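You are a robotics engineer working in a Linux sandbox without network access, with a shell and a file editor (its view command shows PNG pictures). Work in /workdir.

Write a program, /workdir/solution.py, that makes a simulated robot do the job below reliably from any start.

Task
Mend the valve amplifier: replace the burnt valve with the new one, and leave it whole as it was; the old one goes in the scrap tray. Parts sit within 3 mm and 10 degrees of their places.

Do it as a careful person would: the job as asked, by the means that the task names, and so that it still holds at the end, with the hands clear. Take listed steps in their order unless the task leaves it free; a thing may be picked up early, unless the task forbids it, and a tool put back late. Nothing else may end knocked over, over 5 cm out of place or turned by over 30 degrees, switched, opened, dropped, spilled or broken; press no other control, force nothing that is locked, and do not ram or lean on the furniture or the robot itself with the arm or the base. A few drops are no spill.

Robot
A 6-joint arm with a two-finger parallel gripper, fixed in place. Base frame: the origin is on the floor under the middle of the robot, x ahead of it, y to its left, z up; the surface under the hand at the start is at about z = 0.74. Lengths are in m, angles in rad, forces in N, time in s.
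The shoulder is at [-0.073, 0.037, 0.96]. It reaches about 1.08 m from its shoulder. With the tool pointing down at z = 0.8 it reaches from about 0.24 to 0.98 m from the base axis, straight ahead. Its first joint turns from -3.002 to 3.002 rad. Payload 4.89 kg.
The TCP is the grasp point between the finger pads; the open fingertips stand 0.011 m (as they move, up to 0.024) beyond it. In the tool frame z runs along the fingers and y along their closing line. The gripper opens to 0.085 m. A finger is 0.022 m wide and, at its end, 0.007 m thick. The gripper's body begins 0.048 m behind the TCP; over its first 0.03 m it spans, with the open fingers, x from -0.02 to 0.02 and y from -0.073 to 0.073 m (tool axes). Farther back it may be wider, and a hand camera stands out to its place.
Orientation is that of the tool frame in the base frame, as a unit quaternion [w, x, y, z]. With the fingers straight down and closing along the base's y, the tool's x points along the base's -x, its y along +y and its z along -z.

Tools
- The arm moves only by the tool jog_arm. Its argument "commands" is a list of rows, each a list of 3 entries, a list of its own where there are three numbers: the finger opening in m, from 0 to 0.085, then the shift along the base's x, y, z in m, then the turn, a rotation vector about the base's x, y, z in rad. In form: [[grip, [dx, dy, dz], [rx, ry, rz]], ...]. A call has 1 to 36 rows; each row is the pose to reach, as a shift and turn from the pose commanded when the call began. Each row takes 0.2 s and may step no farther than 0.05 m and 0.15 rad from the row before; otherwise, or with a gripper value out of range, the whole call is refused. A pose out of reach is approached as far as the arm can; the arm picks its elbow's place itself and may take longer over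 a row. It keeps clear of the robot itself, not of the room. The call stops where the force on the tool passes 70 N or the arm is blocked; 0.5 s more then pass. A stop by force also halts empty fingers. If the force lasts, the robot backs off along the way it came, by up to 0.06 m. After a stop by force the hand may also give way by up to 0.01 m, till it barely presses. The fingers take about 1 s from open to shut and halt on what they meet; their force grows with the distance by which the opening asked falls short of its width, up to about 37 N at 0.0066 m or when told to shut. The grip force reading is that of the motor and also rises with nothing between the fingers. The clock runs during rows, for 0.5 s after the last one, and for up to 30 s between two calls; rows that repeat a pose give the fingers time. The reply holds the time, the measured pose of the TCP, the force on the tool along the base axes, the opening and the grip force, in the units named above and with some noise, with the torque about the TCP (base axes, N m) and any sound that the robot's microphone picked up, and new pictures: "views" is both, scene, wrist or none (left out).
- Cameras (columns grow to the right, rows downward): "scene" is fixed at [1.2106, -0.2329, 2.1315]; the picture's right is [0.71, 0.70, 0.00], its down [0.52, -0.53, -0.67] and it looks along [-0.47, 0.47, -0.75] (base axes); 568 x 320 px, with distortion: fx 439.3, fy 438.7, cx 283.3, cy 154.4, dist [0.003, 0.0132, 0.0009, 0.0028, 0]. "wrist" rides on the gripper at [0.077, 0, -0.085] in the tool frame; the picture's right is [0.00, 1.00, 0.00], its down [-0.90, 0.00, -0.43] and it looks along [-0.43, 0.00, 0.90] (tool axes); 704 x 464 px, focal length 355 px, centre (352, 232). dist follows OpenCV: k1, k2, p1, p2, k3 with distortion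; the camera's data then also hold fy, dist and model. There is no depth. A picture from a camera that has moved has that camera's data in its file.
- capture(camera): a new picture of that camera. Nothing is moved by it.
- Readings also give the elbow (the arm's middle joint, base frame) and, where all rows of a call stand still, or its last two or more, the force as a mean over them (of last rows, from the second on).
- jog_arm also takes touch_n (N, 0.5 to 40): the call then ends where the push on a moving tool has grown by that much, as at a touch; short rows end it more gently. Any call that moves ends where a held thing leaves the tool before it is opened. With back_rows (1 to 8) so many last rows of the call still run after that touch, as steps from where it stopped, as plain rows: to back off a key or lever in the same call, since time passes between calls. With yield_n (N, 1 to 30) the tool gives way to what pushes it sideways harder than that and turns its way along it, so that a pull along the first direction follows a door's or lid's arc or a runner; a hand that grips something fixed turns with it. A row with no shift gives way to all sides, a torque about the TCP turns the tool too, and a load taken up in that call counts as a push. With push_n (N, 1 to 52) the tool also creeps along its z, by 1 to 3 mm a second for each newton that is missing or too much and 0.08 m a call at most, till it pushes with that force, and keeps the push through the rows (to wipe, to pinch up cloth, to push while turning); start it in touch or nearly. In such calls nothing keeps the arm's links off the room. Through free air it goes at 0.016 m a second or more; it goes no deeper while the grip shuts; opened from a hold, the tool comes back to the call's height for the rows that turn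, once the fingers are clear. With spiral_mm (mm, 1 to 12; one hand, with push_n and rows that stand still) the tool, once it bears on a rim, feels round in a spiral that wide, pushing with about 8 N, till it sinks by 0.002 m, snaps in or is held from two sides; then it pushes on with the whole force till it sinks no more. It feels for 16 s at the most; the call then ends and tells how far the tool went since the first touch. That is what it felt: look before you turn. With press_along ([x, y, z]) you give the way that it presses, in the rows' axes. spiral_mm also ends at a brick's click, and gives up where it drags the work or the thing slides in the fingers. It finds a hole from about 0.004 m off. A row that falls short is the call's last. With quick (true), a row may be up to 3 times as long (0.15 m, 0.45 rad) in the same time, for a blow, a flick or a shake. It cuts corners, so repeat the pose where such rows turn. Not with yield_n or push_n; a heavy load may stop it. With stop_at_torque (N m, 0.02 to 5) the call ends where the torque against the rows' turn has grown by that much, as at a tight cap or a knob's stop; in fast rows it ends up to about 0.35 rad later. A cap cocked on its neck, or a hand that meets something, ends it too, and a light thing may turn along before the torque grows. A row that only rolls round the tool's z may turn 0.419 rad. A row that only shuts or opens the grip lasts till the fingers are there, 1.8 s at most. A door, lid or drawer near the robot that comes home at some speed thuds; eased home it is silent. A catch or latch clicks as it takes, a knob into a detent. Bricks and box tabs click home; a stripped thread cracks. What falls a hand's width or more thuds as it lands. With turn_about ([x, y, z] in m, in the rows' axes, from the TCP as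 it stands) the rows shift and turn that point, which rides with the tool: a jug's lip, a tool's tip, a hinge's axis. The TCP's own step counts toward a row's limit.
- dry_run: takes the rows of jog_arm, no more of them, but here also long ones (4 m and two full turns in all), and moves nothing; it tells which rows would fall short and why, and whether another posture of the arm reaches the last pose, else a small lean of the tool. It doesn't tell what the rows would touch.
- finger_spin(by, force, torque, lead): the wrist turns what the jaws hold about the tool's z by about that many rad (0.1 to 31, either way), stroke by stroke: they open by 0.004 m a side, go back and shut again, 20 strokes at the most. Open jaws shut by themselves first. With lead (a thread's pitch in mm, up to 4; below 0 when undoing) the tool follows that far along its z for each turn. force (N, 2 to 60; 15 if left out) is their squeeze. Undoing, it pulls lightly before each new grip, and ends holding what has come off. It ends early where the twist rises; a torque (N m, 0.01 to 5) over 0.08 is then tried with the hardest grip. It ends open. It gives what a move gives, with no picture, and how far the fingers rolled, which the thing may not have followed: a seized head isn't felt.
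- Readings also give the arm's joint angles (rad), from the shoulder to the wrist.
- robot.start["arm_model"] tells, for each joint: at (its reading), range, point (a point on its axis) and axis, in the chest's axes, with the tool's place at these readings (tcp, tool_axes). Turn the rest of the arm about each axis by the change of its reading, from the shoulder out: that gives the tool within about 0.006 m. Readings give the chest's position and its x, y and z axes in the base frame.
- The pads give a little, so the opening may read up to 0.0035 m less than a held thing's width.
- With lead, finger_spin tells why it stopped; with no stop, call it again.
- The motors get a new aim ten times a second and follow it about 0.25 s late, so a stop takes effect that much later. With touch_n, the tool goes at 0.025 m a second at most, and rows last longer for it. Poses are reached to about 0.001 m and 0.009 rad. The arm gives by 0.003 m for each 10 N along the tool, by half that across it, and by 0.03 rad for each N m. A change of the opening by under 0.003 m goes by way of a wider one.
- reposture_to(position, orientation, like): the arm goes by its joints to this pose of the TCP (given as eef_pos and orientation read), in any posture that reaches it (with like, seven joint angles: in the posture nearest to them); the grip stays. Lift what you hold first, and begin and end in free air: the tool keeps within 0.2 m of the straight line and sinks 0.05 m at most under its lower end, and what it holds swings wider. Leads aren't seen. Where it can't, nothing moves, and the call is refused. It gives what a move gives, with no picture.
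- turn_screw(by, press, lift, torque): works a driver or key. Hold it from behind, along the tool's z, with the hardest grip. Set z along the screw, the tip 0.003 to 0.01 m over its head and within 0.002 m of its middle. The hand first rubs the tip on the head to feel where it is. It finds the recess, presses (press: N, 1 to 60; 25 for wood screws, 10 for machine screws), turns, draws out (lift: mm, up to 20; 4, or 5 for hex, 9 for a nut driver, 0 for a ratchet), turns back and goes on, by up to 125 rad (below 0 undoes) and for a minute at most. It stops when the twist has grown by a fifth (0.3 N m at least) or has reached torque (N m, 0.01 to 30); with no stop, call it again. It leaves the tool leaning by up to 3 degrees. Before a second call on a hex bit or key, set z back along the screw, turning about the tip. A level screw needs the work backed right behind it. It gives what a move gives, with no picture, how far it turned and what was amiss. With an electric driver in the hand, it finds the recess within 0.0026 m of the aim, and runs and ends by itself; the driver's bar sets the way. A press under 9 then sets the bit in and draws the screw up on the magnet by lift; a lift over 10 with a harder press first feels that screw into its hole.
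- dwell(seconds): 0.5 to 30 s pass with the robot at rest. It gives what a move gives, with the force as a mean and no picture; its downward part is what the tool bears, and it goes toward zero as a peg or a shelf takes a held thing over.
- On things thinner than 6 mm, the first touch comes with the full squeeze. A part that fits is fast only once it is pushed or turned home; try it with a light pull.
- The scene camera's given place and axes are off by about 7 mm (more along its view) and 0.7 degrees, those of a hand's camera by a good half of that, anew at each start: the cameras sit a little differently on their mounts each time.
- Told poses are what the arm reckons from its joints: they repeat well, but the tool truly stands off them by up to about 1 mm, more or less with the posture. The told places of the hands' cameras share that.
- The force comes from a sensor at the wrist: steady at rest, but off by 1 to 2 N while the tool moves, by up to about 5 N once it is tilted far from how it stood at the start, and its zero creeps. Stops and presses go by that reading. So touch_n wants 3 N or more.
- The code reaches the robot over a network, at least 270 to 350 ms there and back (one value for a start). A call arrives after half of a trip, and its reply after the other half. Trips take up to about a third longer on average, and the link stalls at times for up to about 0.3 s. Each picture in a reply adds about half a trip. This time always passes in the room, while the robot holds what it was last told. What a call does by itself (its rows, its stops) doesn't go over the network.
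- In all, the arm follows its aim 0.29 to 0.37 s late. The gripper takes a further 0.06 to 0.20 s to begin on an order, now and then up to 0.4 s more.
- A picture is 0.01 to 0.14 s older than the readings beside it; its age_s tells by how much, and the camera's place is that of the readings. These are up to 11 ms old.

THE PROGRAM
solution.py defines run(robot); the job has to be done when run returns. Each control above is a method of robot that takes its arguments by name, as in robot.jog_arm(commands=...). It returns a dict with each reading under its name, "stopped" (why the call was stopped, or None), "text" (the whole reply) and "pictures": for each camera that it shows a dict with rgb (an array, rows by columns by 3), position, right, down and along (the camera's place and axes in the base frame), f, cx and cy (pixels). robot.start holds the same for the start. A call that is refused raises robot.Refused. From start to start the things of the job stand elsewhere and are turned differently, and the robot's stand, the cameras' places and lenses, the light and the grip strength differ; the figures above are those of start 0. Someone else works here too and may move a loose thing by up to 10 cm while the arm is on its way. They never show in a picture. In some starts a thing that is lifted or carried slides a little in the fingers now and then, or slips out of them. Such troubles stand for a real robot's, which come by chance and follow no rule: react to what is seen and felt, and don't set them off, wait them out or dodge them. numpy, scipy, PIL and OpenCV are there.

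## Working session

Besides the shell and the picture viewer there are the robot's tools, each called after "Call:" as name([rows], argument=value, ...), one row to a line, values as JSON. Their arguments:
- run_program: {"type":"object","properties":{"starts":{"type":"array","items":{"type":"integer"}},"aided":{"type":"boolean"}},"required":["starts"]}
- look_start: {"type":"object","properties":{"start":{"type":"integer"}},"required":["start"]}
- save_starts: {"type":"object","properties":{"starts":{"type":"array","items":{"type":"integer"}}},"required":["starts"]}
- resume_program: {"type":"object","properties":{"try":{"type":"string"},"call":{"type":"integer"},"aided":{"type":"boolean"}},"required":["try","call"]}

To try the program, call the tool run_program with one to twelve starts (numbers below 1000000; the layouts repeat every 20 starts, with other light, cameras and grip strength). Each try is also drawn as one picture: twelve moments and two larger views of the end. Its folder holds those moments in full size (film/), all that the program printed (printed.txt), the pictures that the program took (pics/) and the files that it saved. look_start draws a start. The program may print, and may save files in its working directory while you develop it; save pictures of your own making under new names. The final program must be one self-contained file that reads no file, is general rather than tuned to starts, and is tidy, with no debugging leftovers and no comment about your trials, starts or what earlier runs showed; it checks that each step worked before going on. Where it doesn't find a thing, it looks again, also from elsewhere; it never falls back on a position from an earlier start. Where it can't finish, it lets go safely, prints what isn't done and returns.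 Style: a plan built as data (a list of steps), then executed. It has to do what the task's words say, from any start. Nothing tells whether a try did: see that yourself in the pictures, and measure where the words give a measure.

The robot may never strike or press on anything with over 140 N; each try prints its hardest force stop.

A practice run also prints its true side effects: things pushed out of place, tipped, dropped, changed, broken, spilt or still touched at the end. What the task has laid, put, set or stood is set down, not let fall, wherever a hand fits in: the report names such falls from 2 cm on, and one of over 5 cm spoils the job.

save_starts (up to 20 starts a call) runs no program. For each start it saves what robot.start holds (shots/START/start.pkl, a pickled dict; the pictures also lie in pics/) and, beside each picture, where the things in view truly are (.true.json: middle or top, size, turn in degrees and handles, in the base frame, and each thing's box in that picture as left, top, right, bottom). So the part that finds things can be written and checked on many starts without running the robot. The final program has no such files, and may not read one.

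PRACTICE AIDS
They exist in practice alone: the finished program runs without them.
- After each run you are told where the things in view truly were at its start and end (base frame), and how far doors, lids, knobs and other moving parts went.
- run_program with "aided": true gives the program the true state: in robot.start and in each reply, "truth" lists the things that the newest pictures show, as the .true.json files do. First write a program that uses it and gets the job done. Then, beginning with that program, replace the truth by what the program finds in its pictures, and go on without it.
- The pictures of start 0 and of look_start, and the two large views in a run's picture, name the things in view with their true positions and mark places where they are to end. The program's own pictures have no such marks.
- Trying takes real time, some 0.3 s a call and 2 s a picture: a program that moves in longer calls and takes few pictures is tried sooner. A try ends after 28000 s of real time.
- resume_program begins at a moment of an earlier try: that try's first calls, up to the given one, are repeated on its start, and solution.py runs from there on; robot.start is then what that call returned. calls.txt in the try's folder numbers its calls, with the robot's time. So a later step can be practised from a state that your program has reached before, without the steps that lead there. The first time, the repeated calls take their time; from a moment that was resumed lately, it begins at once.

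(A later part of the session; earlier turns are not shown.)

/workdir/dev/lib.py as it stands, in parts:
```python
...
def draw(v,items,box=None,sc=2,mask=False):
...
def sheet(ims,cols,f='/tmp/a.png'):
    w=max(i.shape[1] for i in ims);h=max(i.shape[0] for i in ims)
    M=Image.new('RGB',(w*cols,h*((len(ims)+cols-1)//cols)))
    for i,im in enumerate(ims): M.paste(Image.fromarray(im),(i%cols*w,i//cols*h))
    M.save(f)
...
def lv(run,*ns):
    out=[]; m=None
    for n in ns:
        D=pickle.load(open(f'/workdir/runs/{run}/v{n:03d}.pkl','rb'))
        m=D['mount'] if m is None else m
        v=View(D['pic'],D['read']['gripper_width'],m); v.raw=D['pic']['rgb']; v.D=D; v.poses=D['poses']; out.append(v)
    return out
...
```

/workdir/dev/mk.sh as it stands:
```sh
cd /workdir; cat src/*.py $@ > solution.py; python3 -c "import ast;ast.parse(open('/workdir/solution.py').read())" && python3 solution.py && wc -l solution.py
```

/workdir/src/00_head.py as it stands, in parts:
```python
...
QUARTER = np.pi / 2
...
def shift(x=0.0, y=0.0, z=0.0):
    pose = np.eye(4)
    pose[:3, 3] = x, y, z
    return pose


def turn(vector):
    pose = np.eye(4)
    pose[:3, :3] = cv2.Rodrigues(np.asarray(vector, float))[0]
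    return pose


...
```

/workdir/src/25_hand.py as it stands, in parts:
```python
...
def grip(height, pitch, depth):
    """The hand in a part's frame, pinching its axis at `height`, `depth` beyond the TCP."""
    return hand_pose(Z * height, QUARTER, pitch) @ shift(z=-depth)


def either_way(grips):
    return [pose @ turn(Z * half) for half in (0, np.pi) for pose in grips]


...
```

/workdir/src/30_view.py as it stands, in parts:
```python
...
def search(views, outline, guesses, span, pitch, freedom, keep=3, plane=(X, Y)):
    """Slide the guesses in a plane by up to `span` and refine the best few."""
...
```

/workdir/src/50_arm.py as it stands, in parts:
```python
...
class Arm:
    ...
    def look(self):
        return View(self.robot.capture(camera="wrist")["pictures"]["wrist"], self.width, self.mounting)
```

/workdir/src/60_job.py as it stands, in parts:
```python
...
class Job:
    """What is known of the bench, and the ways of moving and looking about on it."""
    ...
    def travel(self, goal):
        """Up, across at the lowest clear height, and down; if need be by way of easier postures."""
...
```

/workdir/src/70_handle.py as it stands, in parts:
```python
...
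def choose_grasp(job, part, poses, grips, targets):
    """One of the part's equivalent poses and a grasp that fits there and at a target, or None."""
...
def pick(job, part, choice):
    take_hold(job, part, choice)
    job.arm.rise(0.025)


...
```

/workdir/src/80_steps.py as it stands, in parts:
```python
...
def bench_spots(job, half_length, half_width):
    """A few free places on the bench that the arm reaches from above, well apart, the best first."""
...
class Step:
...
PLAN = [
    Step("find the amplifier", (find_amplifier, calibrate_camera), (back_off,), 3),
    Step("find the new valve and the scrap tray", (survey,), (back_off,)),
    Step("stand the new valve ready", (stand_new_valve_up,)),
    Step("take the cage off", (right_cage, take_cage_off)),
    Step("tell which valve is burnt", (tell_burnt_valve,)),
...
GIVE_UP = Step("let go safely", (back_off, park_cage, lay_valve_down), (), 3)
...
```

```bash
cd /workdir && grep -H "held thing" runs/*/printed.txt | cut -c1-200; echo; python3 - <<'E'
import glob,re
for f in sorted(glob.glob('/workdir/runs/*/printed.txt')):
    for l in open(f):
        m=re.search(r'jog .* w (0\.0[123]\d*) ([\d.]+) F',l)
        if m and 0.012<float(m[1])<0.034 and float(m[2])<25: print(f.split('/')[3],l[:150].rstrip())
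E
grep -l "held thing" runs/*/calls.txt | head -3; grep -h "held thing" runs/014_start100/calls.txt | cut -c1-600
```

```text
runs/006_start2/printed.txt:STOP stopped in row 8: the held thing left the tool; the commanded pose is now the measured one
runs/006_start2/printed.txt:lift t 147.2 p [0.0299, 0.5595, 0.9625] err [0. 0. 0.] rot [0. 0. 0.] F [0.1, 0.4, -0.4] M [-0.04, 0.01, 0.01] w 0.0 21.2 {'stopped in row 8': 'the held thing left the tool
runs/007_start13/printed.txt:STOP stopped in row 1: the held thing left the tool; the commanded pose is now the measured one
runs/007_start13/printed.txt:carry t 158.6 p [0.0803, 0.4603, 1.0159] err [0. 0. 0.] rot [0. 0. 0.] F [0.6, 1.0, 0.3] M [-0.16, 0.06, -0.06] w 0.0 33.6 {'stopped in row 1': 'the held thing left the to
runs/007_start16/printed.txt:STOP stopped in row 4: the held thing left the tool; the commanded pose is now the measured one
runs/007_start16/printed.txt:pull t 78.4 p [0.6367, 0.6632, 0.9189] err [0. 0. 0.] rot [0. 0. 0.] F [0.9, 0.3, 0.8] M [-0.06, 0.14, 0.06] w 0.0 22.5 {'stops so far': '2, the hardest at 88 N', 'stopped
runs/007_start16/printed.txt:STOP stopped in row 5: the held thing left the tool; the commanded pose is now the measured one
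runs/007_start16/printed.txt:lift t 163.6 p [0.5828, 0.6681, 0.922] err [0. 0. 0.] rot [0. 0. 0.] F [-5.6, -0.7, -2.3] M [0.16, 0.1, 0.01] w 0.022 16.0 {'stops so far': '2, the hardest at 88 N', 'stop
runs/007_start17/printed.txt:STOP stopped in row 9: the held thing left the tool; the commanded pose is now the measured one
runs/007_start17/printed.txt:lift t 43.3 p [0.5794, 0.5202, 0.9825] err [0. 0. 0.] rot [0. 0. 0.] F [-0.1, -0.4, -1.0] M [0.06, -0.01, 0.01] w 0.0 20.7 {'heard': 'pop', 'stopped in row 9': 'the held t
runs/007_start17/printed.txt:STOP stopped in row 3: the held thing left the tool; the commanded pose is now the measured one
runs/007_start17/printed.txt:lift t 145.1 p [0.5896, 0.5186, 0.9249] err [0. 0. 0.] rot [0. 0. 0.] F [10.5, -0.5, 15.4] M [0.06, -0.24, 0.0] w 0.0391 18.0 {'stops so far': '4, the hardest at 88 N', 's
runs/007_start17/printed.txt:STOP stopped in row 3: the held thing left the tool; the commanded pose is now the measured one
runs/007_start17/printed.txt:carry t 146.5 p [0.5815, 0.5192, 0.9418] err [0. 0. 0.] rot [0. 0. 0.] F [-0.9, -0.5, 1.4] M [0.06, -0.12, 0.01] w 0.0 18.1 {'stops so far': '4, the hardest at 88 N', 'sto
runs/007_start19/printed.txt:STOP stopped in row 1: the held thing left the tool; the commanded pose is now the measured one
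runs/007_start19/printed.txt:carry t 143.2 p [0.1312, 0.5596, 1.0152] err [0. 0. 0.] rot [0. 0. 0.] F [0.8, 0.1, -0.3] M [-0.01, 0.07, -0.01] w 0.0 16.5 {'stopped in row 1': 'the held thing left the t
runs/007_start8/printed.txt:STOP stopped in row 8: the held thing left the tool; the commanded pose is now the measured one
runs/007_start8/printed.txt:lift t 156.5 p [0.0805, 0.5082, 0.9799] err [0. 0. 0.] rot [0. 0. 0.] F [-0.2, 0.1, -0.3] M [-0.04, -0.06, 0.01] w 0.0 25.0 {'stopped in row 8': 'the held thing left the to
runs/012_start17/printed.txt:   jog 31 t 74.7 7  [580.7, 519.4, 943.0, 90.2, 0.2, -0.0] w 0.0 20.8 F [0.0, 0.2, -0.7]  stopped in row 7: the held thing left th
runs/012_start17/printed.txt:   jog 148 t 373.2 24  [118.3, 489.7, 1007.8, -84.0, -0.4, -0.1] w 0.0 21.4 F [-0.2, -0.5, -0.8] thud stopped in row 17: the held thing left t
runs/014_start100/printed.txt:   jog 115 t 268.6 24  [113.0, 503.2, 1008.4, 90.0, -0.1, -0.2] w 0.0 20.7 F [-0.4, 0.2, 0.4]  stopped in row 9: the held thing left th
runs/014_start100/printed.txt:   jog 170 t 401.1 24  [96.4, 402.7, 835.2, 91.1, -25.0, -1.1] w 0.0 24.4 F [1.0, 1.4, 0.2]  stopped in row 11: the held thing left t
runs/014_start112/printed.txt:   jog 33 t 85.5 16  [33.6, 614.2, 1023.0, 90.2, 0.1, 0.2] w 0.0 31.1 F [-0.2, -0.4, 0.1] thud stopped in row 9: the held thing left th

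008_start19    jog 45 t 98.3 1  [580.0, 620.5, 920.7, 89.5, 0.2, 0.5] w 0.0221 22.9 F [-0.97, -0.11, 0.37]
008_start19    jog 46 t 100.6 7  [580.2, 620.7, 945.8, 89.5, 0.2, 0.5] w 0.0221 22.4 F [-0.1, 0.3, -3.5] pop
008_start19    jog 47 t 104.2 13  [580.1, 620.7, 1024.8, 89.5, 0.2, 0.5] w 0.0221 22.6 F [0.3, 0.1, -3.8]
008_start19    jog 48 t 110.0 24  [249.7, 554.3, 1024.8, 164.0, -0.2, 0.6] w 0.0221 22.9 F [0.2, 0.6, -2.4]
008_start19    jog 49 t 112.7 9  [180.1, 540.8, 1024.9, 179.5, 0.1, 0.1] w 0.0221 22.7 F [0.0, 0.3, -2.8]
008_start19    jog 50 t 117.8 21  [180.5, 540.1, 895.3, 179.5, 0.1, 0.1] w 0.0221 23.1 F [-0.1, 0.5, -3.0]
008_start19    jog 52 t 119.5 1  [180.7, 540.1, 895.5, 179.5, 0.8, 0.3] w 0.0221 23.1 F [-0.2, 0.0, -3.0]
008_start19    jog 53 t 121.6 6 4 [179.7, 541.1, 871.4, 179.0, 0.8, 0.4] w 0.0221 22.3 F [-0.1, 0.1, -2.5]
008_start19    jog 54 t 124.2 15 3 [179.8, 541.0, 865.0, 179.0, 1.1, 0.0] w 0.0221 22.4 F [0.1, 0.0, -2.7]  stopped in row 9: the force on the tool
008_start19    jog 101 t 216.2 1  [647.9, 610.2, 857.7, 135.0, 57.0, 0.1] w 0.0289 23.4 F [-2.36, -0.19, 0.42]
008_start19    jog 102 t 218.6 7  [647.9, 610.3, 882.8, 135.0, 57.0, 0.1] w 0.0289 23.3 F [-2.7, -0.1, -1.1] pop
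008_start19    jog 103 t 219.9 2  [647.7, 610.5, 893.7, 135.0, 57.0, 0.1] w 0.0289 22.9 F [-2.1, 0.0, -0.6]
008_start19    jog 104 t 225.8 24  [704.0, 498.6, 892.9, 174.3, -21.4, 0.1] w 0.0289 23.2 F [-0.6, -0.1, -1.4]
008_start19    jog 105 t 228.3 8  [713.7, 481.2, 893.0, -179.2, -34.5, 0.4] w 0.0289 23.1 F [-1.1, 0.1, -2.0]
008_start19    jog 106 t 230.8 8  [714.6, 480.4, 843.2, -179.0, -34.8, 0.1] w 0.0289 22.1 F [-1.0, -0.4, -1.5]
008_start19    jog 108 t 232.5 1  [715.9, 480.8, 843.1, -179.5, -34.7, 0.0] w 0.0289 22.3 F [-1.6, -0.3, -1.6]
008_start19    jog 109 t 236.6 16 4 [716.5, 480.7, 779.6, -179.8, -35.2, 0.3] w 0.0289 23.1 F [-0.9, -0.2, -1.5]
008_start19    jog 110 t 239.5 16 3 [716.7, 480.7, 773.2, -179.8, -35.0, 0.3] w 0.0289 22.9 F [-1.0, -0.1, -1.1]  stopped in row 10: the force on the tool
008_start19    jog 149 t 327.3 1  [499.3, 509.8, 818.2, 176.3, 0.1, -0.1] w 0.0289 23.1 F [0.44, -0.07, 0.18]
008_start19    jog 150 t 329.6 7  [499.1, 509.5, 843.7, 176.3, 0.1, -0.1] w 0.0289 22.9 F [0.3, 0.7, -0.8]
008_start19    jog 151 t 334.4 19  [498.9, 509.3, 963.4, 176.3, 0.1, -0.1] w 0.0289 22.6 F [0.5, -0.1, -1.1]
008_start19    jog 152 t 340.1 24  [630.7, 614.3, 963.5, 61.7, -0.3, 0.4] w 0.0289 23.1 F [-0.3, -0.4, -0.2]
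008_start19    jog 153 t 341.9 4  [638.7, 619.5, 963.7, 55.5, 0.3, -0.3] w 0.0289 23.1 F [0.6, -0.1, -1.1]
008_start19    jog 154 t 344.4 8  [638.3, 619.1, 915.9, 55.0, -0.3, -0.4] w 0.0289 23.1 F [-0.1, -0.3, -0.4]
008_start19    jog 156 t 346.5 3  [637.6, 620.6, 890.1, 51.2, -0.4, -0.3] w 0.0289 23.1 F [0.6, -0.2, 0.1]
008_start19    jog 157 t 347.6 1  [637.6, 620.7, 890.3, 50.7, -0.9, -0.3] w 0.0289 22.7 F [0.5, -0.1, -0.3]
008_start19    jog 159 t 349.5 2  [638.9, 620.8, 886.5, 51.3, -0.4, -0.3] w 0.0289 22.3 F [0.2, 0.0, -0.7]
008_start19    jog 160 t 350.8 2  [638.4, 620.0, 881.7, 51.3, -0.4, -0.3] w 0.0289 22.5 F [0.6, -0.3, -0.6]
008_start19    jog 161 t 356.0 24 5 [637.3, 620.2, 864.5, 50.8, -0.4, -0.2] w 0.0289 22.6 F [0.4, 0.1, -1.7] snap stopped in row 22: the force on the tool
008_start19    jog 162 t 358.5 9 12 [637.3, 620.2, 864.5, 50.8, -0.4, -0.2] w 0.0289 23.2 F [0.0, -0.3, -0.4]  stopped in row 8: the force on the tool
008_start19    jog 176 t 384.6 1  [178.6, 541.0, 864.1, 179.5, 0.1, -0.2] w 0.0221 22.5 F [0.71, -0.26, 0.14]
008_start19    jog 177 t 386.9 7  [178.8, 541.8, 889.6, 179.5, 0.1, -0.2] w 0.0221 22.8 F [0.4, -0.5, -3.9]
008_start19    jog 178 t 392.0 19  [179.1, 541.1, 1009.0, 179.5, 0.1, -0.2] w 0.0221 22.7 F [0.7, 0.2, -3.3]
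008_start19    jog 179 t 397.7 24  [510.8, 607.2, 1018.9, 105.2, -0.0, -0.2] w 0.0221 23.0 F [0.2, -0.2, -3.6]
008_start19    jog 180 t 400.4 9  [579.6, 621.1, 1020.4, 90.3, -0.3, -0.3] w 0.0221 22.8 F [-0.1, 0.2, -3.2]
008_start19    jog 181 t 401.6 1  [579.5, 621.1, 1020.7, 89.8, 0.2, -0.5] w 0.0221 22.5 F [0.2, 0.4, -3.8]
008_start19    jog 183 t 403.2 1  [579.7, 617.6, 1017.2, 90.4, 1.5, -0.1] w 0.0221 22.9 F [0.6, 0.6, -3.3]
008_start19    jog 184 t 406.5 12  [580.3, 618.0, 946.9, 90.4, 1.5, -0.1] w 0.0221 23.2 F [0.4, 0.2, -3.0]
008_start19    jog 186 t 408.4 2  [580.4, 618.1, 943.0, 91.0, 1.5, -0.1] w 0.0221 22.7 F [1.1, 0.7, -2.7]
008_start19    jog 187 t 409.7 2  [579.6, 617.1, 939.2, 90.3, 1.5, -0.1] w 0.0221 23.0 F [0.2, -0.1, -3.2]
008_start19    jog 188 t 415.0 24 5 [579.6, 617.3, 920.6, 90.3, 1.5, -0.0] w 0.0221 22.9 F [0.6, -0.1, -3.5] snap stopped in row 22: the force on the tool
008_start19    jog 189 t 417.7 9 12 [579.6, 617.3, 920.6, 90.3, 1.5, -0.0] w 0.0221 23.0 F [0.4, 0.1, -3.0]  stopped in row 9: the force on the tool
011_start15    jog 30 t 72.6 1  [361.0, 574.3, 772.1, 66.0, -2.0, -17.1] w 0.0316 24.1 F [-0.01, -0.63, -0.19]
011_start15    jog 31 t 74.9 7  [360.8, 574.0, 797.5, 66.0, -2.0, -17.1] w 0.0316 23.9 F [0.3, -1.1, -1.4]
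011_start15    jog 32 t 77.4 7  [361.0, 573.6, 837.4, 66.0, -2.0, -17.1] w 0.0316 23.6 F [-0.3, -0.6, -1.1]
011_start15    jog 33 t 83.2 24  [110.8, 417.2, 836.8, 89.5, -1.9, 0.2] w 0.0316 23.5 F [0.2, 0.4, -0.3]
011_start15    jog 34 t 85.4 6  [110.7, 417.2, 802.8, 89.5, -1.8, 0.2] w 0.0316 23.7 F [0.0, 0.7, 0.2]
011_start15    jog 36 t 87.1 1  [110.7, 417.1, 803.0, 89.0, -1.2, 0.1] w 0.0316 23.4 F [-0.1, 0.3, -0.3]
011_start15    jog 37 t 89.3 6 4 [110.7, 417.5, 780.5, 89.0, -1.2, 0.1] w 0.0316 24.0 F [0.1, 0.2, -0.2]
011_start15    jog 38 t 92.4 19 3 [110.6, 417.3, 772.6, 89.0, -1.1, 0.1] w 0.0316 23.9 F [0.0, -0.2, 0.7]  stopped in row 11: the force on the tool
011_start15    jog 52 t 122.9 1  [110.5, 468.2, 765.3, 89.5, -51.6, -0.2] w 0.0283 23.2 F [1.11, -0.92, 1.16]
011_start15    jog 53 t 125.3 7  [110.8, 468.1, 790.4, 89.5, -51.4, -0.0] w 0.0283 24.0 F [1.2, -0.9, 0.1]
011_start15    jog 54 t 131.1 24  [193.8, 488.8, 831.5, 30.9, -12.4, 0.2] w 0.0283 23.8 F [-0.2, 1.1, 0.0]
011_start15    jog 55 t 136.9 24  [301.2, 514.8, 883.9, -45.4, 38.3, -0.2] w 0.0283 23.9 F [0.4, -1.5, -1.0]
011_start15    jog 56 t 138.9 5  [305.7, 516.2, 886.2, -48.5, 40.3, 0.2] w 0.0283 23.7 F [0.1, -1.9, -0.9]
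011_start15    jog 58 t 140.6 1  [303.6, 517.2, 885.9, -47.6, 40.2, -0.5] w 0.0283 24.4 F [0.5, -1.7, -0.8]
011_start15    jog 59 t 143.7 11 4 [303.7, 517.1, 845.5, -47.6, 40.2, -0.5] w 0.0283 23.5 F [0.7, -1.8, -0.9]
011_start15    jog 60 t 144.9 1  [303.7, 516.9, 843.4, -47.6, 40.2, -0.5] w 0.0283 23.2 F [0.4, -1.9, -0.5]
011_start15    jog 61 t 150.1 24 5 [304.0, 516.8, 825.5, -47.6, 40.3, -0.4] w 0.0283 23.9 F [1.0, -1.5, 0.5]  stopped in row 22: the force on the tool
011_start15    jog 74 t 178.7 1  [530.5, 519.9, 920.6, 90.0, 0.3, 0.2] w 0.022 23.9 F [-1.06, 0.3, 0.49]
011_start15    jog 75 t 181.1 7  [530.6, 519.8, 944.8, 90.0, 0.2, 0.1] w 0.022 24.5 F [0.3, 0.6, -3.3] pop
011_start15    jog 76 t 184.7 13  [531.0, 520.6, 1025.0, 90.0, 0.2, 0.1] w 0.022 23.6 F [0.5, 0.4, -3.0]
011_start15    jog 77 t 188.5 14  [430.1, 379.5, 1024.6, 90.0, 0.2, 0.1] w 0.022 24.1 F [0.0, 0.4, -2.8]
011_start15    jog 78 t 193.7 21  [430.1, 379.8, 894.8, 90.0, 0.2, 0.1] w 0.022 23.5 F [0.4, 0.1, -3.0]
011_start15    jog 80 t 195.3 1  [430.8, 379.1, 894.9, 90.0, 0.2, 0.1] w 0.022 23.9 F [0.2, 0.3, -3.1]
011_start15    jog 81 t 197.5 6 4 [430.7, 379.3, 872.6, 90.0, 0.2, 0.1] w 0.022 23.7 F [0.0, 0.4, -2.8]
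011_start15    jog 82 t 200.6 19 3 [430.8, 379.5, 864.4, 90.0, 0.2, 0.1] w 0.022 23.2 F [-0.2, 1.0, -2.6]  stopped in row 12: the force on the tool
011_start15    jog 95 t 224.8 1  [601.2, 514.1, 858.4, 157.1, 57.5, -0.2] w 0.0289 23.8 F [-0.06, 2.51, 2.54]
011_start15    jog 96 t 227.2 7  [601.3, 514.7, 883.3, 156.9, 57.4, -0.1] w 0.0289 24.1 F [-0.5, 3.0, 1.2] pop
011_start15    jog 97 t 228.7 2  [601.4, 514.8, 892.5, 156.9, 57.4, -0.1] w 0.0289 23.8 F [-0.2, 2.4, 1.6]
011_start15    jog 98 t 234.5 24  [635.8, 464.0, 892.9, 97.4, 23.0, -0.1] w 0.0289 23.7 F [-0.2, 1.1, -1.0]
011_start15    jog 99 t 240.2 24  [686.4, 388.9, 893.4, 9.5, -28.6, 0.3] w 0.0289 23.9 F [0.2, 1.6, 0.8]
011_start15    jog 100 t 243.0 9  [692.2, 380.7, 892.5, 0.0, -34.2, 0.1] w 0.0289 23.6 F [-0.1, 2.0, 0.7]
011_start15    jog 101 t 246.0 10  [692.2, 380.8, 832.5, 0.0, -34.1, 0.1] w 0.0289 23.3 F [0.3, 1.7, 1.3]
011_start15    jog 103 t 247.7 1  [695.0, 379.0, 833.0, 0.0, -34.2, 0.1] w 0.0289 24.4 F [0.4, 1.6, 1.3]
011_start15    jog 104 t 251.4 14 4 [694.4, 379.2, 780.0, 0.3, -33.8, 0.4] w 0.0289 23.8 F [0.7, 1.5, 1.5]
011_start15    jog 105 t 254.3 19 3 [694.7, 379.2, 773.3, 0.3, -33.8, 0.6] w 0.0289 23.8 F [0.5, 1.6, 2.5]  stopped in row 11: the force on the tool
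011_start15    jog 128 t 310.3 1  [311.2, 508.4, 828.9, -171.3, 0.1, 0.1] w 0.0289 23.7 F [0.36, 0.22, 0.55]
011_start15    jog 129 t 312.9 7  [311.0, 508.5, 853.2, -171.3, 0.1, 0.1] w 0.0289 23.2 F [0.1, 0.3, -0.8]
011_start15    jog 130 t 317.8 19  [311.1, 508.3, 973.6, -171.3, 0.1, 0.1] w 0.0289 24.1 F [-0.3, -0.2, -1.0]
011_start15    jog 131 t 323.4 23  [589.6, 519.6, 973.3, 90.0, 0.2, 0.4] w 0.0289 23.4 F [0.2, 0.0, -0.2]
011_start15    jog 132 t 326.4 10  [589.4, 519.9, 915.1, 90.0, 0.2, 0.3] w 0.0289 23.4 F [0.1, 0.6, -0.2]
011_start15    jog 134 t 328.1 1  [588.5, 519.4, 914.9, 90.5, -0.2, 0.0] w 0.0289 23.8 F [0.1, 0.3, -0.4]
011_start15    jog 135 t 330.3 6 4 [588.4, 519.3, 892.6, 90.5, -0.2, 0.1] w 0.0289 24.1 F [0.3, 0.2, -0.2]
011_start15    jog 137 t 332.0 1  [588.4, 519.3, 892.8, 90.5, -0.2, 0.1] w 0.0289 23.0 F [0.5, -0.1, 0.0]
011_start15    jog 138 t 333.6 3 4 [588.6, 519.4, 884.7, 90.5, -0.2, 0.0] w 0.0289 23.7 F [0.7, 0.3, -0.3]
011_start15    jog 139 t 334.7 1  [590.2, 519.3, 881.8, 90.5, -0.2, 0.0] w 0.0289 23.4 F [-0.4, 0.5, -0.1]
011_start15    jog 140 t 339.8 24 5 [588.5, 519.7, 864.8, 90.5, 0.0, 0.2] w 0.0289 23.6 F [-1.6, 1.6, -1.5] snap stopped in row 21: the force on the tool
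011_start15    jog 141 t 342.2 9 12 [588.5, 519.8, 864.8, 90.5, -0.1, 0.2] w 0.0289 23.4 F [-0.5, 0.7, 0.4]  stopped in row 8: the force on the tool
011_start15    jog 152 t 361.0 1  [431.6, 379.0, 864.2, 90.0, 0.2, 0.1] w 0.022 23.9 F [-0.2, 0.09, 0.76]
011_start15    jog 153 t 363.4 7  [431.7, 379.5, 888.8, 90.0, 0.2, 0.1] w 0.0212 23.8 F [0.4, -0.1, -3.4]
011_start15    jog 154 t 368.1 18  [431.5, 379.5, 999.3, 90.0, 0.2, 0.1] w 0.0212 23.9 F [0.3, 0.1, -3.0]
011_start15    jog 155 t 371.9 14  [530.3, 519.5, 1020.5, 90.0, 0.2, 0.1] w 0.0212 24.1 F [0.0, 0.2, -3.2]
011_start15    jog 157 t 373.8 2  [530.1, 523.8, 1020.8, 90.0, 9.7, 0.0] w 0.0212 24.3 F [0.1, 0.1, -3.0]
011_start15    jog 158 t 375.4 20 4 [530.5, 524.5, 1014.7, 90.0, 9.8, -0.1] w 0.0212 24.4 F [-0.3, 0.7, -2.5]  stopped in row 4: the force on the tool
011_start15    jog 159 t 379.2 14  [430.3, 383.9, 1000.0, 90.1, 9.7, -0.0] w 0.0212 24.0 F [0.6, 0.8, -3.0]
011_start15    jog 160 t 383.8 18  [430.1, 384.1, 890.4, 90.1, 9.7, -0.0] w 0.0212 24.0 F [0.5, 0.3, -2.5]
011_start15    jog 162 t 386.4 6 4 [430.8, 384.1, 876.6, 90.0, 9.8, -0.1] w 0.0212 23.6 F [0.0, 0.6, -2.7]  stopped in row 6: the force on the tool
011_start15    jog 163 t 389.0 8  [430.3, 383.5, 906.2, 90.0, 9.8, -0.1] w 0.0212 24.1 F [0.0, 0.4, -3.7]
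< truncated lines 124-246 >
..., -0.1, 0.1] w 0.0216 23.8 F [0.6, 0.5, -2.5]
012_start15    jog 169 t 408.1 1  [531.4, 519.3, 945.3, 89.6, -0.2, -0.0] w 0.0216 24.2 F [0.4, 0.6, -2.7]
012_start15    jog 170 t 410.9 24 5 [531.2, 519.5, 939.0, 89.6, -0.1, 0.1] w 0.0216 23.8 F [-0.8, 0.4, -2.9]  stopped in row 10: the force on the tool
012_start15    jog 171 t 413.4 3  [530.1, 520.1, 928.2, 89.6, -0.2, -0.1] w 0.0216 23.4 F [-1.55, 0.64, 1.65] snap stopped in row 3: it sank and bears agai
012_start15    jog 172 t 415.8 9 12 [530.1, 520.1, 928.2, 89.6, -0.1, -0.1] w 0.0216 23.2 F [-0.5, 0.1, -1.6]  stopped in row 8: the force on the tool
014_start107    jog 31 t 78.3 1  [479.1, 472.5, 918.3, 90.5, 0.2, 0.1] w 0.0221 24.5 F [-1.26, -0.24, 0.37]
014_start107    jog 32 t 80.7 7  [479.6, 472.4, 943.6, 90.5, 0.2, -0.0] w 0.0221 24.6 F [0.2, -0.1, -2.7] pop
014_start107    jog 34 t 86.0 2  [469.1, 460.7, 1022.1, 90.5, 0.2, -0.0] w 0.0221 24.9 F [0.3, 0.6, -2.8]
014_start107    jog 35 t 91.8 24  [218.0, 551.9, 1022.6, 90.5, 0.2, -0.0] w 0.0221 24.6 F [0.4, 0.1, -2.8]
014_start107    jog 36 t 97.8 24  [-114.3, 485.7, 1022.5, 90.5, -0.1, 0.2] w 0.0221 24.4 F [0.0, 0.1, -2.9]
014_start107    jog 37 t 100.3 7  [-134.5, 474.1, 1023.0, 90.5, -0.1, 0.2] w 0.0221 24.8 F [0.4, 0.0, -2.7]
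014_start107    jog 38 t 103.9 13  [-101.0, 392.8, 892.3, 90.5, -0.1, 0.2] w 0.0221 24.8 F [0.2, -0.2, -2.6]
014_start107    jog 42 t 111.1 17 3 [-100.5, 393.7, 862.3, 90.5, 0.2, -0.1] w 0.0221 24.9 F [0.0, -0.1, -2.9]  stopped in row 11: the force on the tool
014_start107    jog 56 t 142.5 1  [550.1, 465.7, 858.0, 158.0, 57.5, 0.1] w 0.0288 24.9 F [-2.18, -0.35, -0.72]
014_start107    jog 57 t 144.9 7  [550.4, 467.7, 882.3, 158.2, 57.3, -0.3] w 0.0288 24.5 F [-1.5, 2.3, -2.2] pop
014_start107    jog 60 t 158.0 24  [637.2, 346.4, 893.4, 11.0, -27.6, 0.2] w 0.0288 24.4 F [-1.2, 1.1, -0.7]
014_start107    jog 61 t 161.0 10  [642.3, 336.4, 893.3, -0.3, -34.2, 0.3] w 0.0288 24.9 F [-0.9, 1.3, -0.9]
014_start107    jog 62 t 163.1 5  [642.0, 336.2, 833.4, -0.3, -34.2, 0.3] w 0.0288 24.5 F [-1.0, 1.6, -0.6]
014_start107    jog 65 t 168.7 14 4 [643.5, 333.7, 779.6, -0.1, -36.8, 0.7] w 0.0288 23.9 F [-1.0, 1.8, -1.1]
014_start107    jog 66 t 171.8 17 3 [643.8, 333.9, 772.9, -0.1, -36.8, 0.7] w 0.0288 24.6 F [-1.1, 1.4, -0.1]  stopped in row 11: the force on the tool
014_start107    jog 85 t 214.7 1  [505.1, 367.9, 819.1, 133.0, -0.0, 0.0] w 0.0291 24.5 F [0.09, -0.24, 0.25]
014_start107    jog 86 t 217.1 7  [505.4, 368.2, 843.5, 133.0, -0.0, 0.0] w 0.0291 24.7 F [0.1, 0.3, -0.4]
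014_start107    jog 87 t 218.3 1  [505.3, 368.1, 853.8, 133.0, -0.0, 0.0] w 0.0291 24.8 F [-0.3, 0.0, -0.5]
014_start107    jog 88 t 221.5 11  [536.9, 473.3, 915.1, 90.4, -0.2, 0.0] w 0.0291 24.8 F [0.1, 0.1, -0.6]
014_start107    jog 91 t 225.6 6 4 [536.8, 474.3, 892.1, 89.3, -0.5, -1.1] w 0.0291 24.6 F [0.1, 0.4, -0.4]
014_start107    jog 93 t 227.4 1  [536.8, 474.4, 892.3, 89.3, -0.5, -1.1] w 0.0291 24.8 F [-0.1, -0.1, -0.3]
014_start107    jog 94 t 229.0 3 4 [536.9, 474.2, 883.8, 89.3, -0.4, -1.1] w 0.0291 24.6 F [0.2, -0.1, -0.2]
014_start107    jog 95 t 230.3 1  [537.7, 473.4, 880.5, 89.3, -0.4, -1.1] w 0.0291 24.7 F [0.2, -0.1, -0.1]
014_start107    jog 97 t 237.3 9 12 [536.9, 472.3, 865.0, 89.3, -0.5, -0.8] w 0.0288 24.3 F [-3.1, -2.6, 0.5]  stopped in row 8: the force on the tool
014_start107    jog 109 t 263.3 1  [-100.1, 393.8, 862.2, 90.3, 0.2, -0.1] w 0.0221 24.5 F [-0.18, 0.13, 0.48]
014_start107    jog 110 t 265.8 7  [-100.1, 394.0, 887.5, 90.3, 0.2, -0.1] w 0.0221 24.8 F [0.3, -0.3, -2.7]
014_start107    jog 112 t 275.6 24  [92.5, 553.1, 1000.0, 90.3, 0.2, -0.1] w 0.0221 24.8 F [-0.2, -0.2, -3.0]
014_start107    jog 117 t 287.2 1  [479.2, 474.6, 1018.1, 90.3, 0.1, -0.1] w 0.0221 24.7 F [0.2, -0.5, -2.8]
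014_start107    jog 118 t 291.9 18 4 [479.1, 473.9, 946.2, 90.3, 0.2, -0.1] w 0.0221 24.8 F [0.4, -0.1, -2.4]
014_start107    jog 120 t 293.7 1  [479.1, 473.9, 946.4, 90.3, 0.2, -0.1] w 0.0221 24.8 F [0.2, 0.0, -2.5]
014_start107    jog 121 t 295.4 3 4 [479.2, 474.2, 937.5, 90.3, 0.2, -0.1] w 0.0221 24.7 F [0.3, -0.1, -2.7]
014_start107    jog 123 t 301.8 24 5 [479.1, 472.4, 918.3, 90.3, 0.1, -0.1] w 0.0221 24.6 F [-1.7, -1.8, -4.0] snap stopped in row 22: the force on the tool
014_start107    jog 124 t 304.2 9 12 [479.1, 472.4, 918.3, 90.3, -0.0, -0.2] w 0.0221 24.9 F [-2.9, -2.6, -1.6]  stopped in row 8: the force on the tool
014_start109    jog 31 t 77.7 1  [579.9, 621.5, 917.7, 90.2, -0.1, 0.1] w 0.022 22.4 F [-0.81, 0.12, 0.67]
014_start109    jog 32 t 80.1 7  [579.9, 621.5, 942.8, 90.2, -0.2, 0.1] w 0.022 22.3 F [-0.2, 0.0, -2.8] pop
014_start109    jog 33 t 82.8 7  [579.8, 621.2, 1022.1, 90.2, -0.2, 0.1] w 0.022 21.3 F [0.1, 0.0, -2.6]
014_start109    jog 34 t 88.7 24  [279.6, 605.1, 1021.8, 90.2, -0.2, 0.0] w 0.022 21.6 F [0.1, 0.4, -2.6]
014_start109    jog 35 t 93.0 17  [139.7, 541.0, 1022.3, 90.2, -0.2, 0.1] w 0.022 21.4 F [0.1, 0.3, -2.8]
014_start109    jog 36 t 96.2 11  [139.3, 541.2, 891.6, 90.2, -0.2, 0.1] w 0.022 22.1 F [0.1, 0.3, -1.9]
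014_start109    jog 38 t 97.9 1  [140.2, 542.0, 891.7, 90.2, -0.2, 0.1] w 0.022 21.6 F [0.0, -0.1, -2.3]
014_start109    jog 39 t 100.1 6 4 [139.6, 542.5, 870.4, 90.2, -0.2, 0.1] w 0.022 22.1 F [-0.1, 0.3, -2.4]
014_start109    jog 40 t 103.2 17 3 [138.9, 542.0, 861.5, 90.2, -0.2, 0.1] w 0.022 21.8 F [0.0, -0.2, -2.5]  stopped in row 11: the force on the tool
014_start109    jog 52 t 129.5 1  [648.6, 609.1, 859.1, 134.4, 57.3, 0.3] w 0.0289 22.0 F [-1.21, -1.22, 3.36]
014_start109    jog 53 t 131.9 7  [648.4, 609.6, 883.0, 134.4, 57.3, -0.0] w 0.0289 21.4 F [-0.7, 0.1, 1.3] pop
014_start109    jog 54 t 133.2 1  [648.3, 609.6, 894.1, 134.3, 57.3, 0.1] w 0.0289 22.1 F [-0.3, -0.4, 0.7]
014_start109    jog 55 t 139.0 24  [703.3, 500.6, 894.4, 173.0, -20.9, -0.1] w 0.0289 22.1 F [-0.4, -0.3, -0.5]
014_start109    jog 56 t 141.6 8  [710.9, 482.0, 893.9, 179.6, -34.4, 0.1] w 0.0289 21.4 F [-0.8, -0.5, -0.9]
014_start109    jog 57 t 143.6 5  [710.9, 482.0, 834.4, 179.6, -34.4, 0.1] w 0.0289 22.0 F [-1.1, -0.7, -0.6]
014_start109    jog 59 t 145.3 1  [713.7, 480.8, 834.0, 179.2, -37.1, 0.1] w 0.0289 21.6 F [-1.0, -0.5, -0.4]
014_start109    jog 60 t 149.1 14 4 [714.3, 480.5, 780.5, 179.1, -37.1, 0.2] w 0.0289 21.6 F [-0.5, -0.9, -0.6]
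014_start109    jog 61 t 152.1 17 3 [714.3, 480.7, 773.9, 179.1, -37.1, 0.2] w 0.0289 21.9 F [-0.6, -0.7, 0.3]  stopped in row 11: the force on the tool
014_start109    jog 93 t 246.9 1  [486.7, 474.2, 819.1, -128.0, 0.1, 0.1] w 0.0289 21.4 F [0.12, 0.01, 0.52]
014_start109    jog 94 t 249.4 7  [486.1, 474.7, 844.0, -128.0, 0.1, 0.1] w 0.0289 21.8 F [0.1, -0.2, -0.5]
014_start109    jog 95 t 252.5 9  [485.8, 474.5, 954.4, -128.0, 0.1, 0.1] w 0.0289 22.0 F [-0.8, 0.5, -0.7]
014_start109    jog 96 t 258.2 24  [556.3, 544.3, 954.0, -25.9, 0.0, -0.1] w 0.0289 21.2 F [-0.5, -0.4, -0.1]
014_start109    jog 97 t 264.0 24  [636.2, 620.9, 953.9, 88.9, -0.3, -0.0] w 0.0289 21.7 F [-0.3, -0.2, -0.2]
014_start109    jog 98 t 265.4 2  [636.8, 621.7, 953.8, 89.9, -0.3, -0.0] w 0.0289 21.6 F [-0.4, -0.5, -0.3]
014_start109    jog 99 t 267.2 4  [636.9, 621.8, 914.6, 89.9, -0.3, -0.0] w 0.0289 22.9 F [-0.4, -0.1, 0.2]
014_start109    jog 101 t 268.9 1  [637.6, 622.5, 914.4, 88.5, -1.1, -0.1] w 0.0289 21.5 F [-0.3, -0.3, 0.1]
014_start109    jog 102 t 271.3 7 4 [637.3, 622.0, 890.2, 88.7, -1.0, -0.2] w 0.0289 21.4 F [-0.4, 0.2, 0.1]
014_start109    jog 104 t 273.0 1  [637.3, 622.0, 890.1, 88.7, -0.6, -0.5] w 0.0289 21.7 F [-0.1, 0.1, -0.1]
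014_start109    jog 105 t 274.4 2 4 [637.3, 621.9, 884.9, 88.7, -0.6, -0.5] w 0.0289 21.9 F [0.2, 0.2, -0.2]
014_start109    jog 106 t 275.6 1  [637.0, 621.9, 881.0, 88.7, -0.6, -0.5] w 0.0289 21.5 F [0.0, -0.3, -0.4]
014_start109    jog 107 t 280.5 24 5 [637.4, 620.4, 865.2, 88.5, -0.6, -0.3] w 0.0289 21.5 F [0.3, -2.5, -0.5] snap stopped in row 21: the force on the tool
014_start109    jog 108 t 283.2 9 12 [637.5, 620.5, 865.2, 88.5, -0.7, -0.3] w 0.0289 21.6 F [-2.9, -3.2, 1.1]  stopped in row 9: the force on the tool
014_start109    jog 119 t 305.3 1  [139.0, 541.5, 861.7, 90.0, 0.2, 0.2] w 0.022 21.2 F [0.03, -0.09, 0.53]
014_start109    jog 120 t 307.8 7  [139.2, 541.9, 886.2, 90.0, 0.2, 0.3] w 0.022 21.5 F [-0.1, 0.0, -3.2]
014_start109    jog 121 t 311.1 10  [138.9, 541.9, 1006.9, 90.0, 0.2, 0.2] w 0.022 22.0 F [-0.5, -0.1, -3.2]
014_start109    jog 122 t 316.9 24  [398.4, 627.1, 1013.0, 90.0, 0.2, 0.3] w 0.022 22.2 F [-0.5, 0.2, -2.8]
014_start109    jog 123 t 321.3 17  [578.9, 619.8, 1017.5, 90.0, 0.2, 0.2] w 0.022 22.1 F [-0.3, 0.0, -2.6]
014_start109    jog 125 t 323.0 1  [579.6, 620.9, 1017.4, 90.0, 0.2, 0.2] w 0.022 22.0 F [-0.4, -0.2, -2.7]
014_start109    jog 126 t 327.6 18 4 [579.6, 621.8, 945.7, 90.0, 0.2, 0.3] w 0.022 21.8 F [-0.4, 0.2, -2.7]
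014_start109    jog 128 t 329.3 1  [579.7, 621.8, 945.8, 90.0, 0.2, 0.2] w 0.022 21.9 F [-0.6, 0.0, -2.6]
014_start109    jog 129 t 330.7 2 4 [579.4, 621.3, 937.9, 90.0, 0.2, 0.2] w 0.022 21.7 F [-0.3, -0.2, -2.6]
014_start109    jog 130 t 331.9 1  [579.8, 622.1, 935.1, 90.0, 0.2, 0.2] w 0.022 22.1 F [0.0, 0.0, -2.6]
014_start109    jog 131 t 337.0 24 5 [579.8, 620.9, 917.6, 90.0, 0.1, 0.2] w 0.022 21.9 F [-0.2, -2.7, -2.9] snap stopped in row 22: the force on the tool
014_start109    jog 132 t 339.6 9 12 [579.8, 620.9, 917.6, 90.0, 0.1, 0.2] w 0.022 21.4 F [0.2, -0.3, -1.5]  stopped in row 9: the force on the tool
014_start110    jog 30 t 72.0 1  [530.1, 569.4, 918.3, 90.2, -0.2, 0.1] w 0.0218 20.5 F [-1.4, -0.33, 0.42]
014_start110    jog 31 t 74.5 7  [531.3, 569.5, 942.8, 90.2, -0.1, -0.1] w 0.0218 21.0 F [0.3, 0.3, -3.0] pop
014_start110    jog 32 t 77.1 7  [531.3, 569.6, 1022.8, 90.2, -0.2, 0.0] w 0.0218 20.7 F [0.2, 0.1, -3.1]
014_start110    jog 33 t 82.8 24  [277.6, 598.8, 1022.0, 90.2, -0.2, 0.0] w 0.0218 21.0 F [0.3, 0.1, -3.2]
014_start110    jog 34 t 88.6 24  [-10.6, 485.6, 1022.5, 90.2, -0.5, 0.2] w 0.0218 21.3 F [0.3, 0.4, -2.8]
014_start110    jog 35 t 91.2 8  [-29.7, 468.7, 1022.8, 90.2, -0.5, 0.2] w 0.0218 20.5 F [0.4, 0.4, -2.8]
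014_start110    jog 36 t 94.5 11  [-30.1, 469.2, 892.8, 90.2, -0.5, 0.2] w 0.0218 20.5 F [0.0, 0.1, -2.5]
014_start110    jog 38 t 98.0 2  [-28.4, 462.6, 893.1, 94.3, 0.7, -0.3] w 0.0218 21.1 F [0.1, 0.6, -2.8]
014_start110    jog 39 t 100.0 5 4 [-28.5, 462.9, 872.9, 94.3, 0.7, -0.3] w 0.0218 20.9 F [0.2, 0.3, -2.5]
014_start110    jog 40 t 103.2 17 3 [-28.6, 462.5, 864.8, 94.3, 0.6, -0.2] w 0.0218 21.1 F [0.3, 0.2, -3.0]  stopped in row 12: the force on the tool
014_start110    jog 53 t 131.0 1  [599.0, 558.9, 857.7, 134.4, 57.3, 0.4] w 0.0289 20.4 F [-2.18, 0.25, -0.38]
014_start110    jog 54 t 133.4 7  [599.2, 559.3, 882.3, 134.4, 57.2, 0.3] w 0.0289 21.4 F [-2.2, 0.6, -1.2] pop
014_start110    jog 55 t 134.6 1  [599.1, 559.3, 883.4, 134.4, 57.2, 0.3] w 0.0289 20.7 F [-2.1, 0.8, -1.3]
014_start110    jog 56 t 140.4 24  [549.3, 464.3, 883.3, 177.1, -16.3, 0.3] w 0.0289 20.9 F [0.9, -0.1, -0.6]
014_start110    jog 57 t 143.3 10  [536.2, 442.4, 883.1, -172.7, -34.5, -0.0] w 0.0289 20.7 F [0.7, -0.6, -1.6]
014_start110    jog 58 t 145.1 4  [535.9, 442.5, 833.1, -172.7, -34.5, -0.0] w 0.0289 20.9 F [1.1, -1.1, -1.7]
014_start110    jog 60 t 146.8 1  [536.2, 440.3, 833.5, -171.2, -36.1, 0.7] w 0.0289 21.2 F [0.4, -0.9, -1.0]
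014_start110    jog 61 t 150.6 14 4 [536.5, 440.7, 779.2, -171.2, -36.1, 0.7] w 0.0289 21.3 F [0.4, -0.8, -1.0]
014_start110    jog 62 t 153.6 17 3 [537.0, 440.7, 773.7, -171.2, -36.1, 0.7] w 0.0289 20.7 F [0.8, -0.6, -0.3]  stopped in row 10: the force on the tool
014_start110    jog 83 t 204.5 1  [248.5, 530.4, 819.3, -51.4, -0.1, -0.0] w 0.0289 20.9 F [0.24, 0.0, 0.95]
014_start110    jog 84 t 206.9 7  [248.2, 530.3, 843.9, -51.4, -0.1, -0.0] w 0.0289 20.8 F [0.4, 0.1, -0.7]
014_start110    jog 85 t 210.3 11  [248.3, 530.2, 973.8, -51.4, -0.1, -0.0] w 0.0289 20.9 F [0.2, 0.2, 0.0]
014_start110    jog 86 t 216.2 24  [525.2, 576.4, 973.7, 65.7, 0.1, -0.1] w 0.0289 20.0 F [-0.1, -0.8, -0.3]
014_start110    jog 87 t 218.9 9  [589.9, 569.2, 973.4, 90.2, -0.1, 0.1] w 0.0289 21.1 F [0.1, -0.1, 0.0]
014_start110    jog 88 t 220.9 5  [589.9, 569.3, 915.1, 90.2, -0.1, 0.1] w 0.0289 20.5 F [0.1, -0.1, 0.4]
014_start110    jog 90 t 222.6 1  [589.8, 570.9, 914.5, 90.2, -0.4, -0.2] w 0.0289 21.2 F [0.4, -0.5, -0.1]
014_start110    jog 91 t 224.8 6 4 [589.8, 570.8, 892.8, 90.2, -0.4, -0.2] w 0.0289 20.8 F [0.5, 0.0, 0.3]
014_start110    jog 93 t 226.5 1  [589.2, 571.6, 892.9, 95.9, -0.3, -0.3] w 0.0289 20.4 F [0.1, 0.0, 0.5]
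014_start110    jog 94 t 228.0 3 4 [588.8, 571.4, 883.8, 95.9, -0.3, -0.3] w 0.0289 20.2 F [0.5, 0.4, -0.1]
014_start110    jog 95 t 229.2 1  [589.9, 570.7, 881.6, 95.9, -0.3, -0.3] w 0.0289 20.8 F [0.1, 0.2, -0.2]
014_start110    jog 96 t 231.5 24 5 [588.9, 571.0, 877.5, 95.9, -0.1, 0.1] w 0.0289 20.1 F [-1.5, 1.9, 0.0]  stopped in row 7: the force on the tool
014_start110    jog 97 t 234.2 3  [588.1, 571.2, 865.7, 96.0, -0.7, -0.1] w 0.0289 20.6 F [-2.61, 1.71, 3.55] snap stopped in row 3: it sank and bears agai
014_start110    jog 98 t 236.8 9 12 [588.1, 571.2, 865.7, 95.9, -0.5, -0.1] w 0.0289 20.9 F [0.4, 0.7, 0.7]  stopped in row 9: the force on the tool
014_start110    jog 110 t 261.4 1  [-27.6, 468.3, 862.0, 89.8, 0.4, 0.2] w 0.0218 20.8 F [-0.44, 0.05, 0.61]
014_start110    jog 111 t 263.8 7  [-27.7, 468.0, 886.5, 89.8, 0.4, 0.1] w 0.0218 20.9 F [-0.1, 0.2, -2.8]
014_start110    jog 112 t 267.0 9  [-27.7, 467.7, 996.4, 89.8, 0.4, 0.1] w 0.0218 20.6 F [0.1, -0.3, -3.0]
014_start110    jog 113 t 272.7 24  [149.7, 571.4, 1005.1, 89.8, 0.3, 0.2] w 0.0218 20.7 F [0.0, 0.0, -2.8]
014_start110    jog 114 t 278.5 24  [499.2, 579.6, 1017.5, 89.8, 0.3, 0.2] w 0.0218 21.1 F [0.2, -0.2, -2.6]
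014_start110    jog 115 t 281.0 8  [532.3, 569.7, 1017.9, 90.2, 0.5, 0.3] w 0.0218 21.2 F [0.0, -0.2, -2.9]
014_start110    jog 117 t 282.7 1  [531.6, 566.0, 1018.8, 90.6, 1.6, 0.2] w 0.0218 20.4 F [0.0, 0.3, -2.4]
014_start110    jog 118 t 287.3 18 4 [532.0, 566.1, 948.5, 90.6, 1.6, 0.2] w 0.0218 20.5 F [0.2, 0.4, -2.1]
014_start110    jog 120 t 289.1 1  [532.0, 566.0, 948.6, 90.6, 1.6, 0.2] w 0.0218 20.8 F [0.3, 0.3, -2.5]
014_start110    jog 121 t 290.5 2 4 [532.1, 566.2, 940.6, 90.6, 1.6, 0.2] w 0.0218 21.0 F [0.3, 0.2, -2.4]
014_start110    jog 122 t 291.6 1  [532.9, 565.2, 938.0, 90.6, 1.6, 0.2] w 0.0218 21.1 F [0.7, 0.0, -2.8]
014_start110    jog 123 t 294.4 24 5 [532.1, 565.4, 933.1, 90.6, 1.7, 0.4] w 0.0218 21.2 F [-1.4, 0.4, -1.5]  stopped in row 10: the force on the tool
014_start110    jog 124 t 297.9 3  [530.1, 566.3, 920.7, 90.7, 1.9, -0.8] w 0.0218 20.7 F [-1.52, 0.53, 1.92] snap stopped in row 3: it sank and bears agai
014_start110    jog 125 t 300.4 9 12 [530.1, 566.3, 920.7, 90.7, 2.0, -0.7] w 0.0218 20.6 F [0.5, -0.1, -1.9]  stopped in row 8: the force on the tool
014_start118    jog 55 t 135.6 1  [501.9, 614.3, 893.3, 157.5, 57.3, -0.2] w 0.0288 3.8 F [0.0, 1.2, -2.6]
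```

```bash
cd /workdir && cat > /tmp/u.py <<'E'
exec(open('/workdir/dev/lib.py').read())
ims=[]
for n in (123,132):
    v,=lv('014_start118',n); p0=v.hand@inv(v.D['grasp'])
    v.raw=np.clip(255*(v.raw/255)**0.7,0,255).astype(np.uint8)
    ims.append(draw(v,[],box=(272,200,432,420),sc=4))
    ims.append(draw(v,[(valve_outline,p0)],box=(272,200,432,420),sc=4))
sheet(ims[:3],3)
E
python3 /tmp/u.py
```

```text
(no output)
```

View /tmp/a.png

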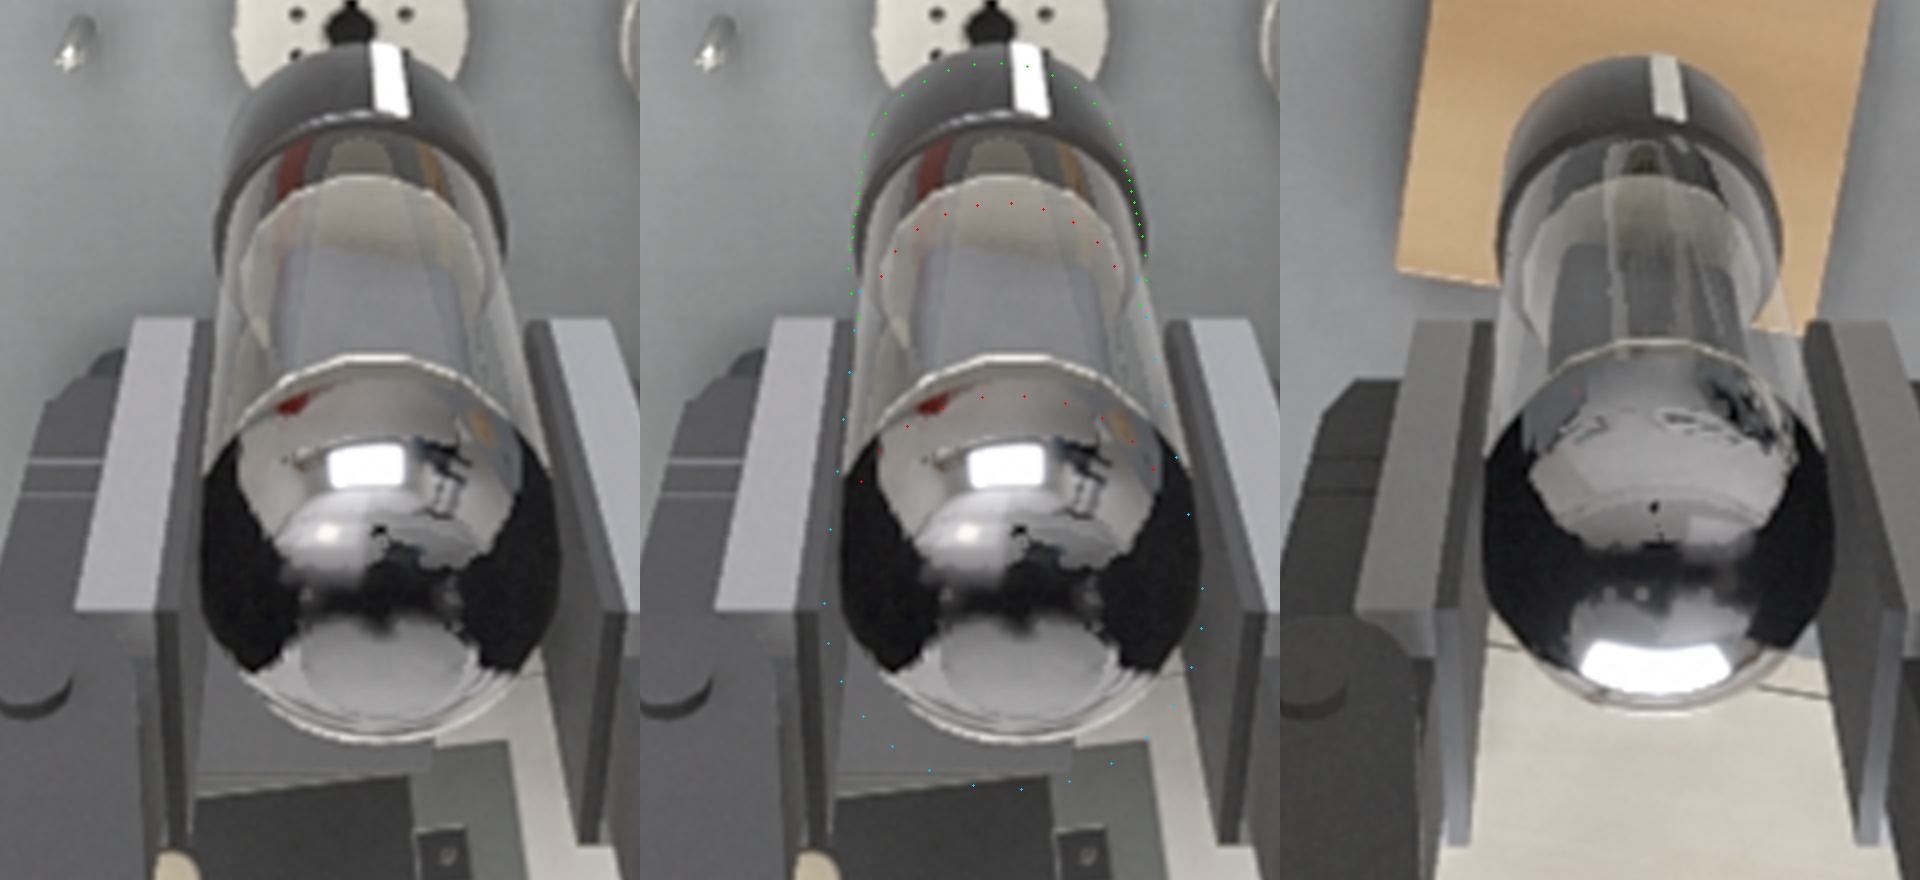

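```bash
cd /workdir && cat > /tmp/body.py <<'E'

READY=0.075
VALVE_RADIUS_=VALVE_RADIUS
BODY=either_way([turn(Z*QUARTER)@grip(0.078,0,0)])
def body_test(job):
    global VALVE_RADIUS
    cage=job.cage; arm=job.arm
    tg=[job.amplifier.pose @ cage.seat] if not cage.fitted else bench_spots(job,0.107,0.03)[:1]
    ch=choose_grasp(job, cage, [cage.pose], BODY, tg) or (cage.pose,BODY[0])
    VALVE_RADIUS=0.03
    Job.confirm=lambda *a:None
    pick(job,cage,ch)
    arm.look()
    job.travel(shift(z=0.1)@tg[0]@job.grasp)
    arm.look()
PLAN[:]=[Step('t',(body_test,),(),1)]
GIVE_UP.actions=(lambda job:job.arm.look(),)
E
python3 dev/resume.py 014_start100 105 /tmp/body.py
```

```text
1503 solution.py
```

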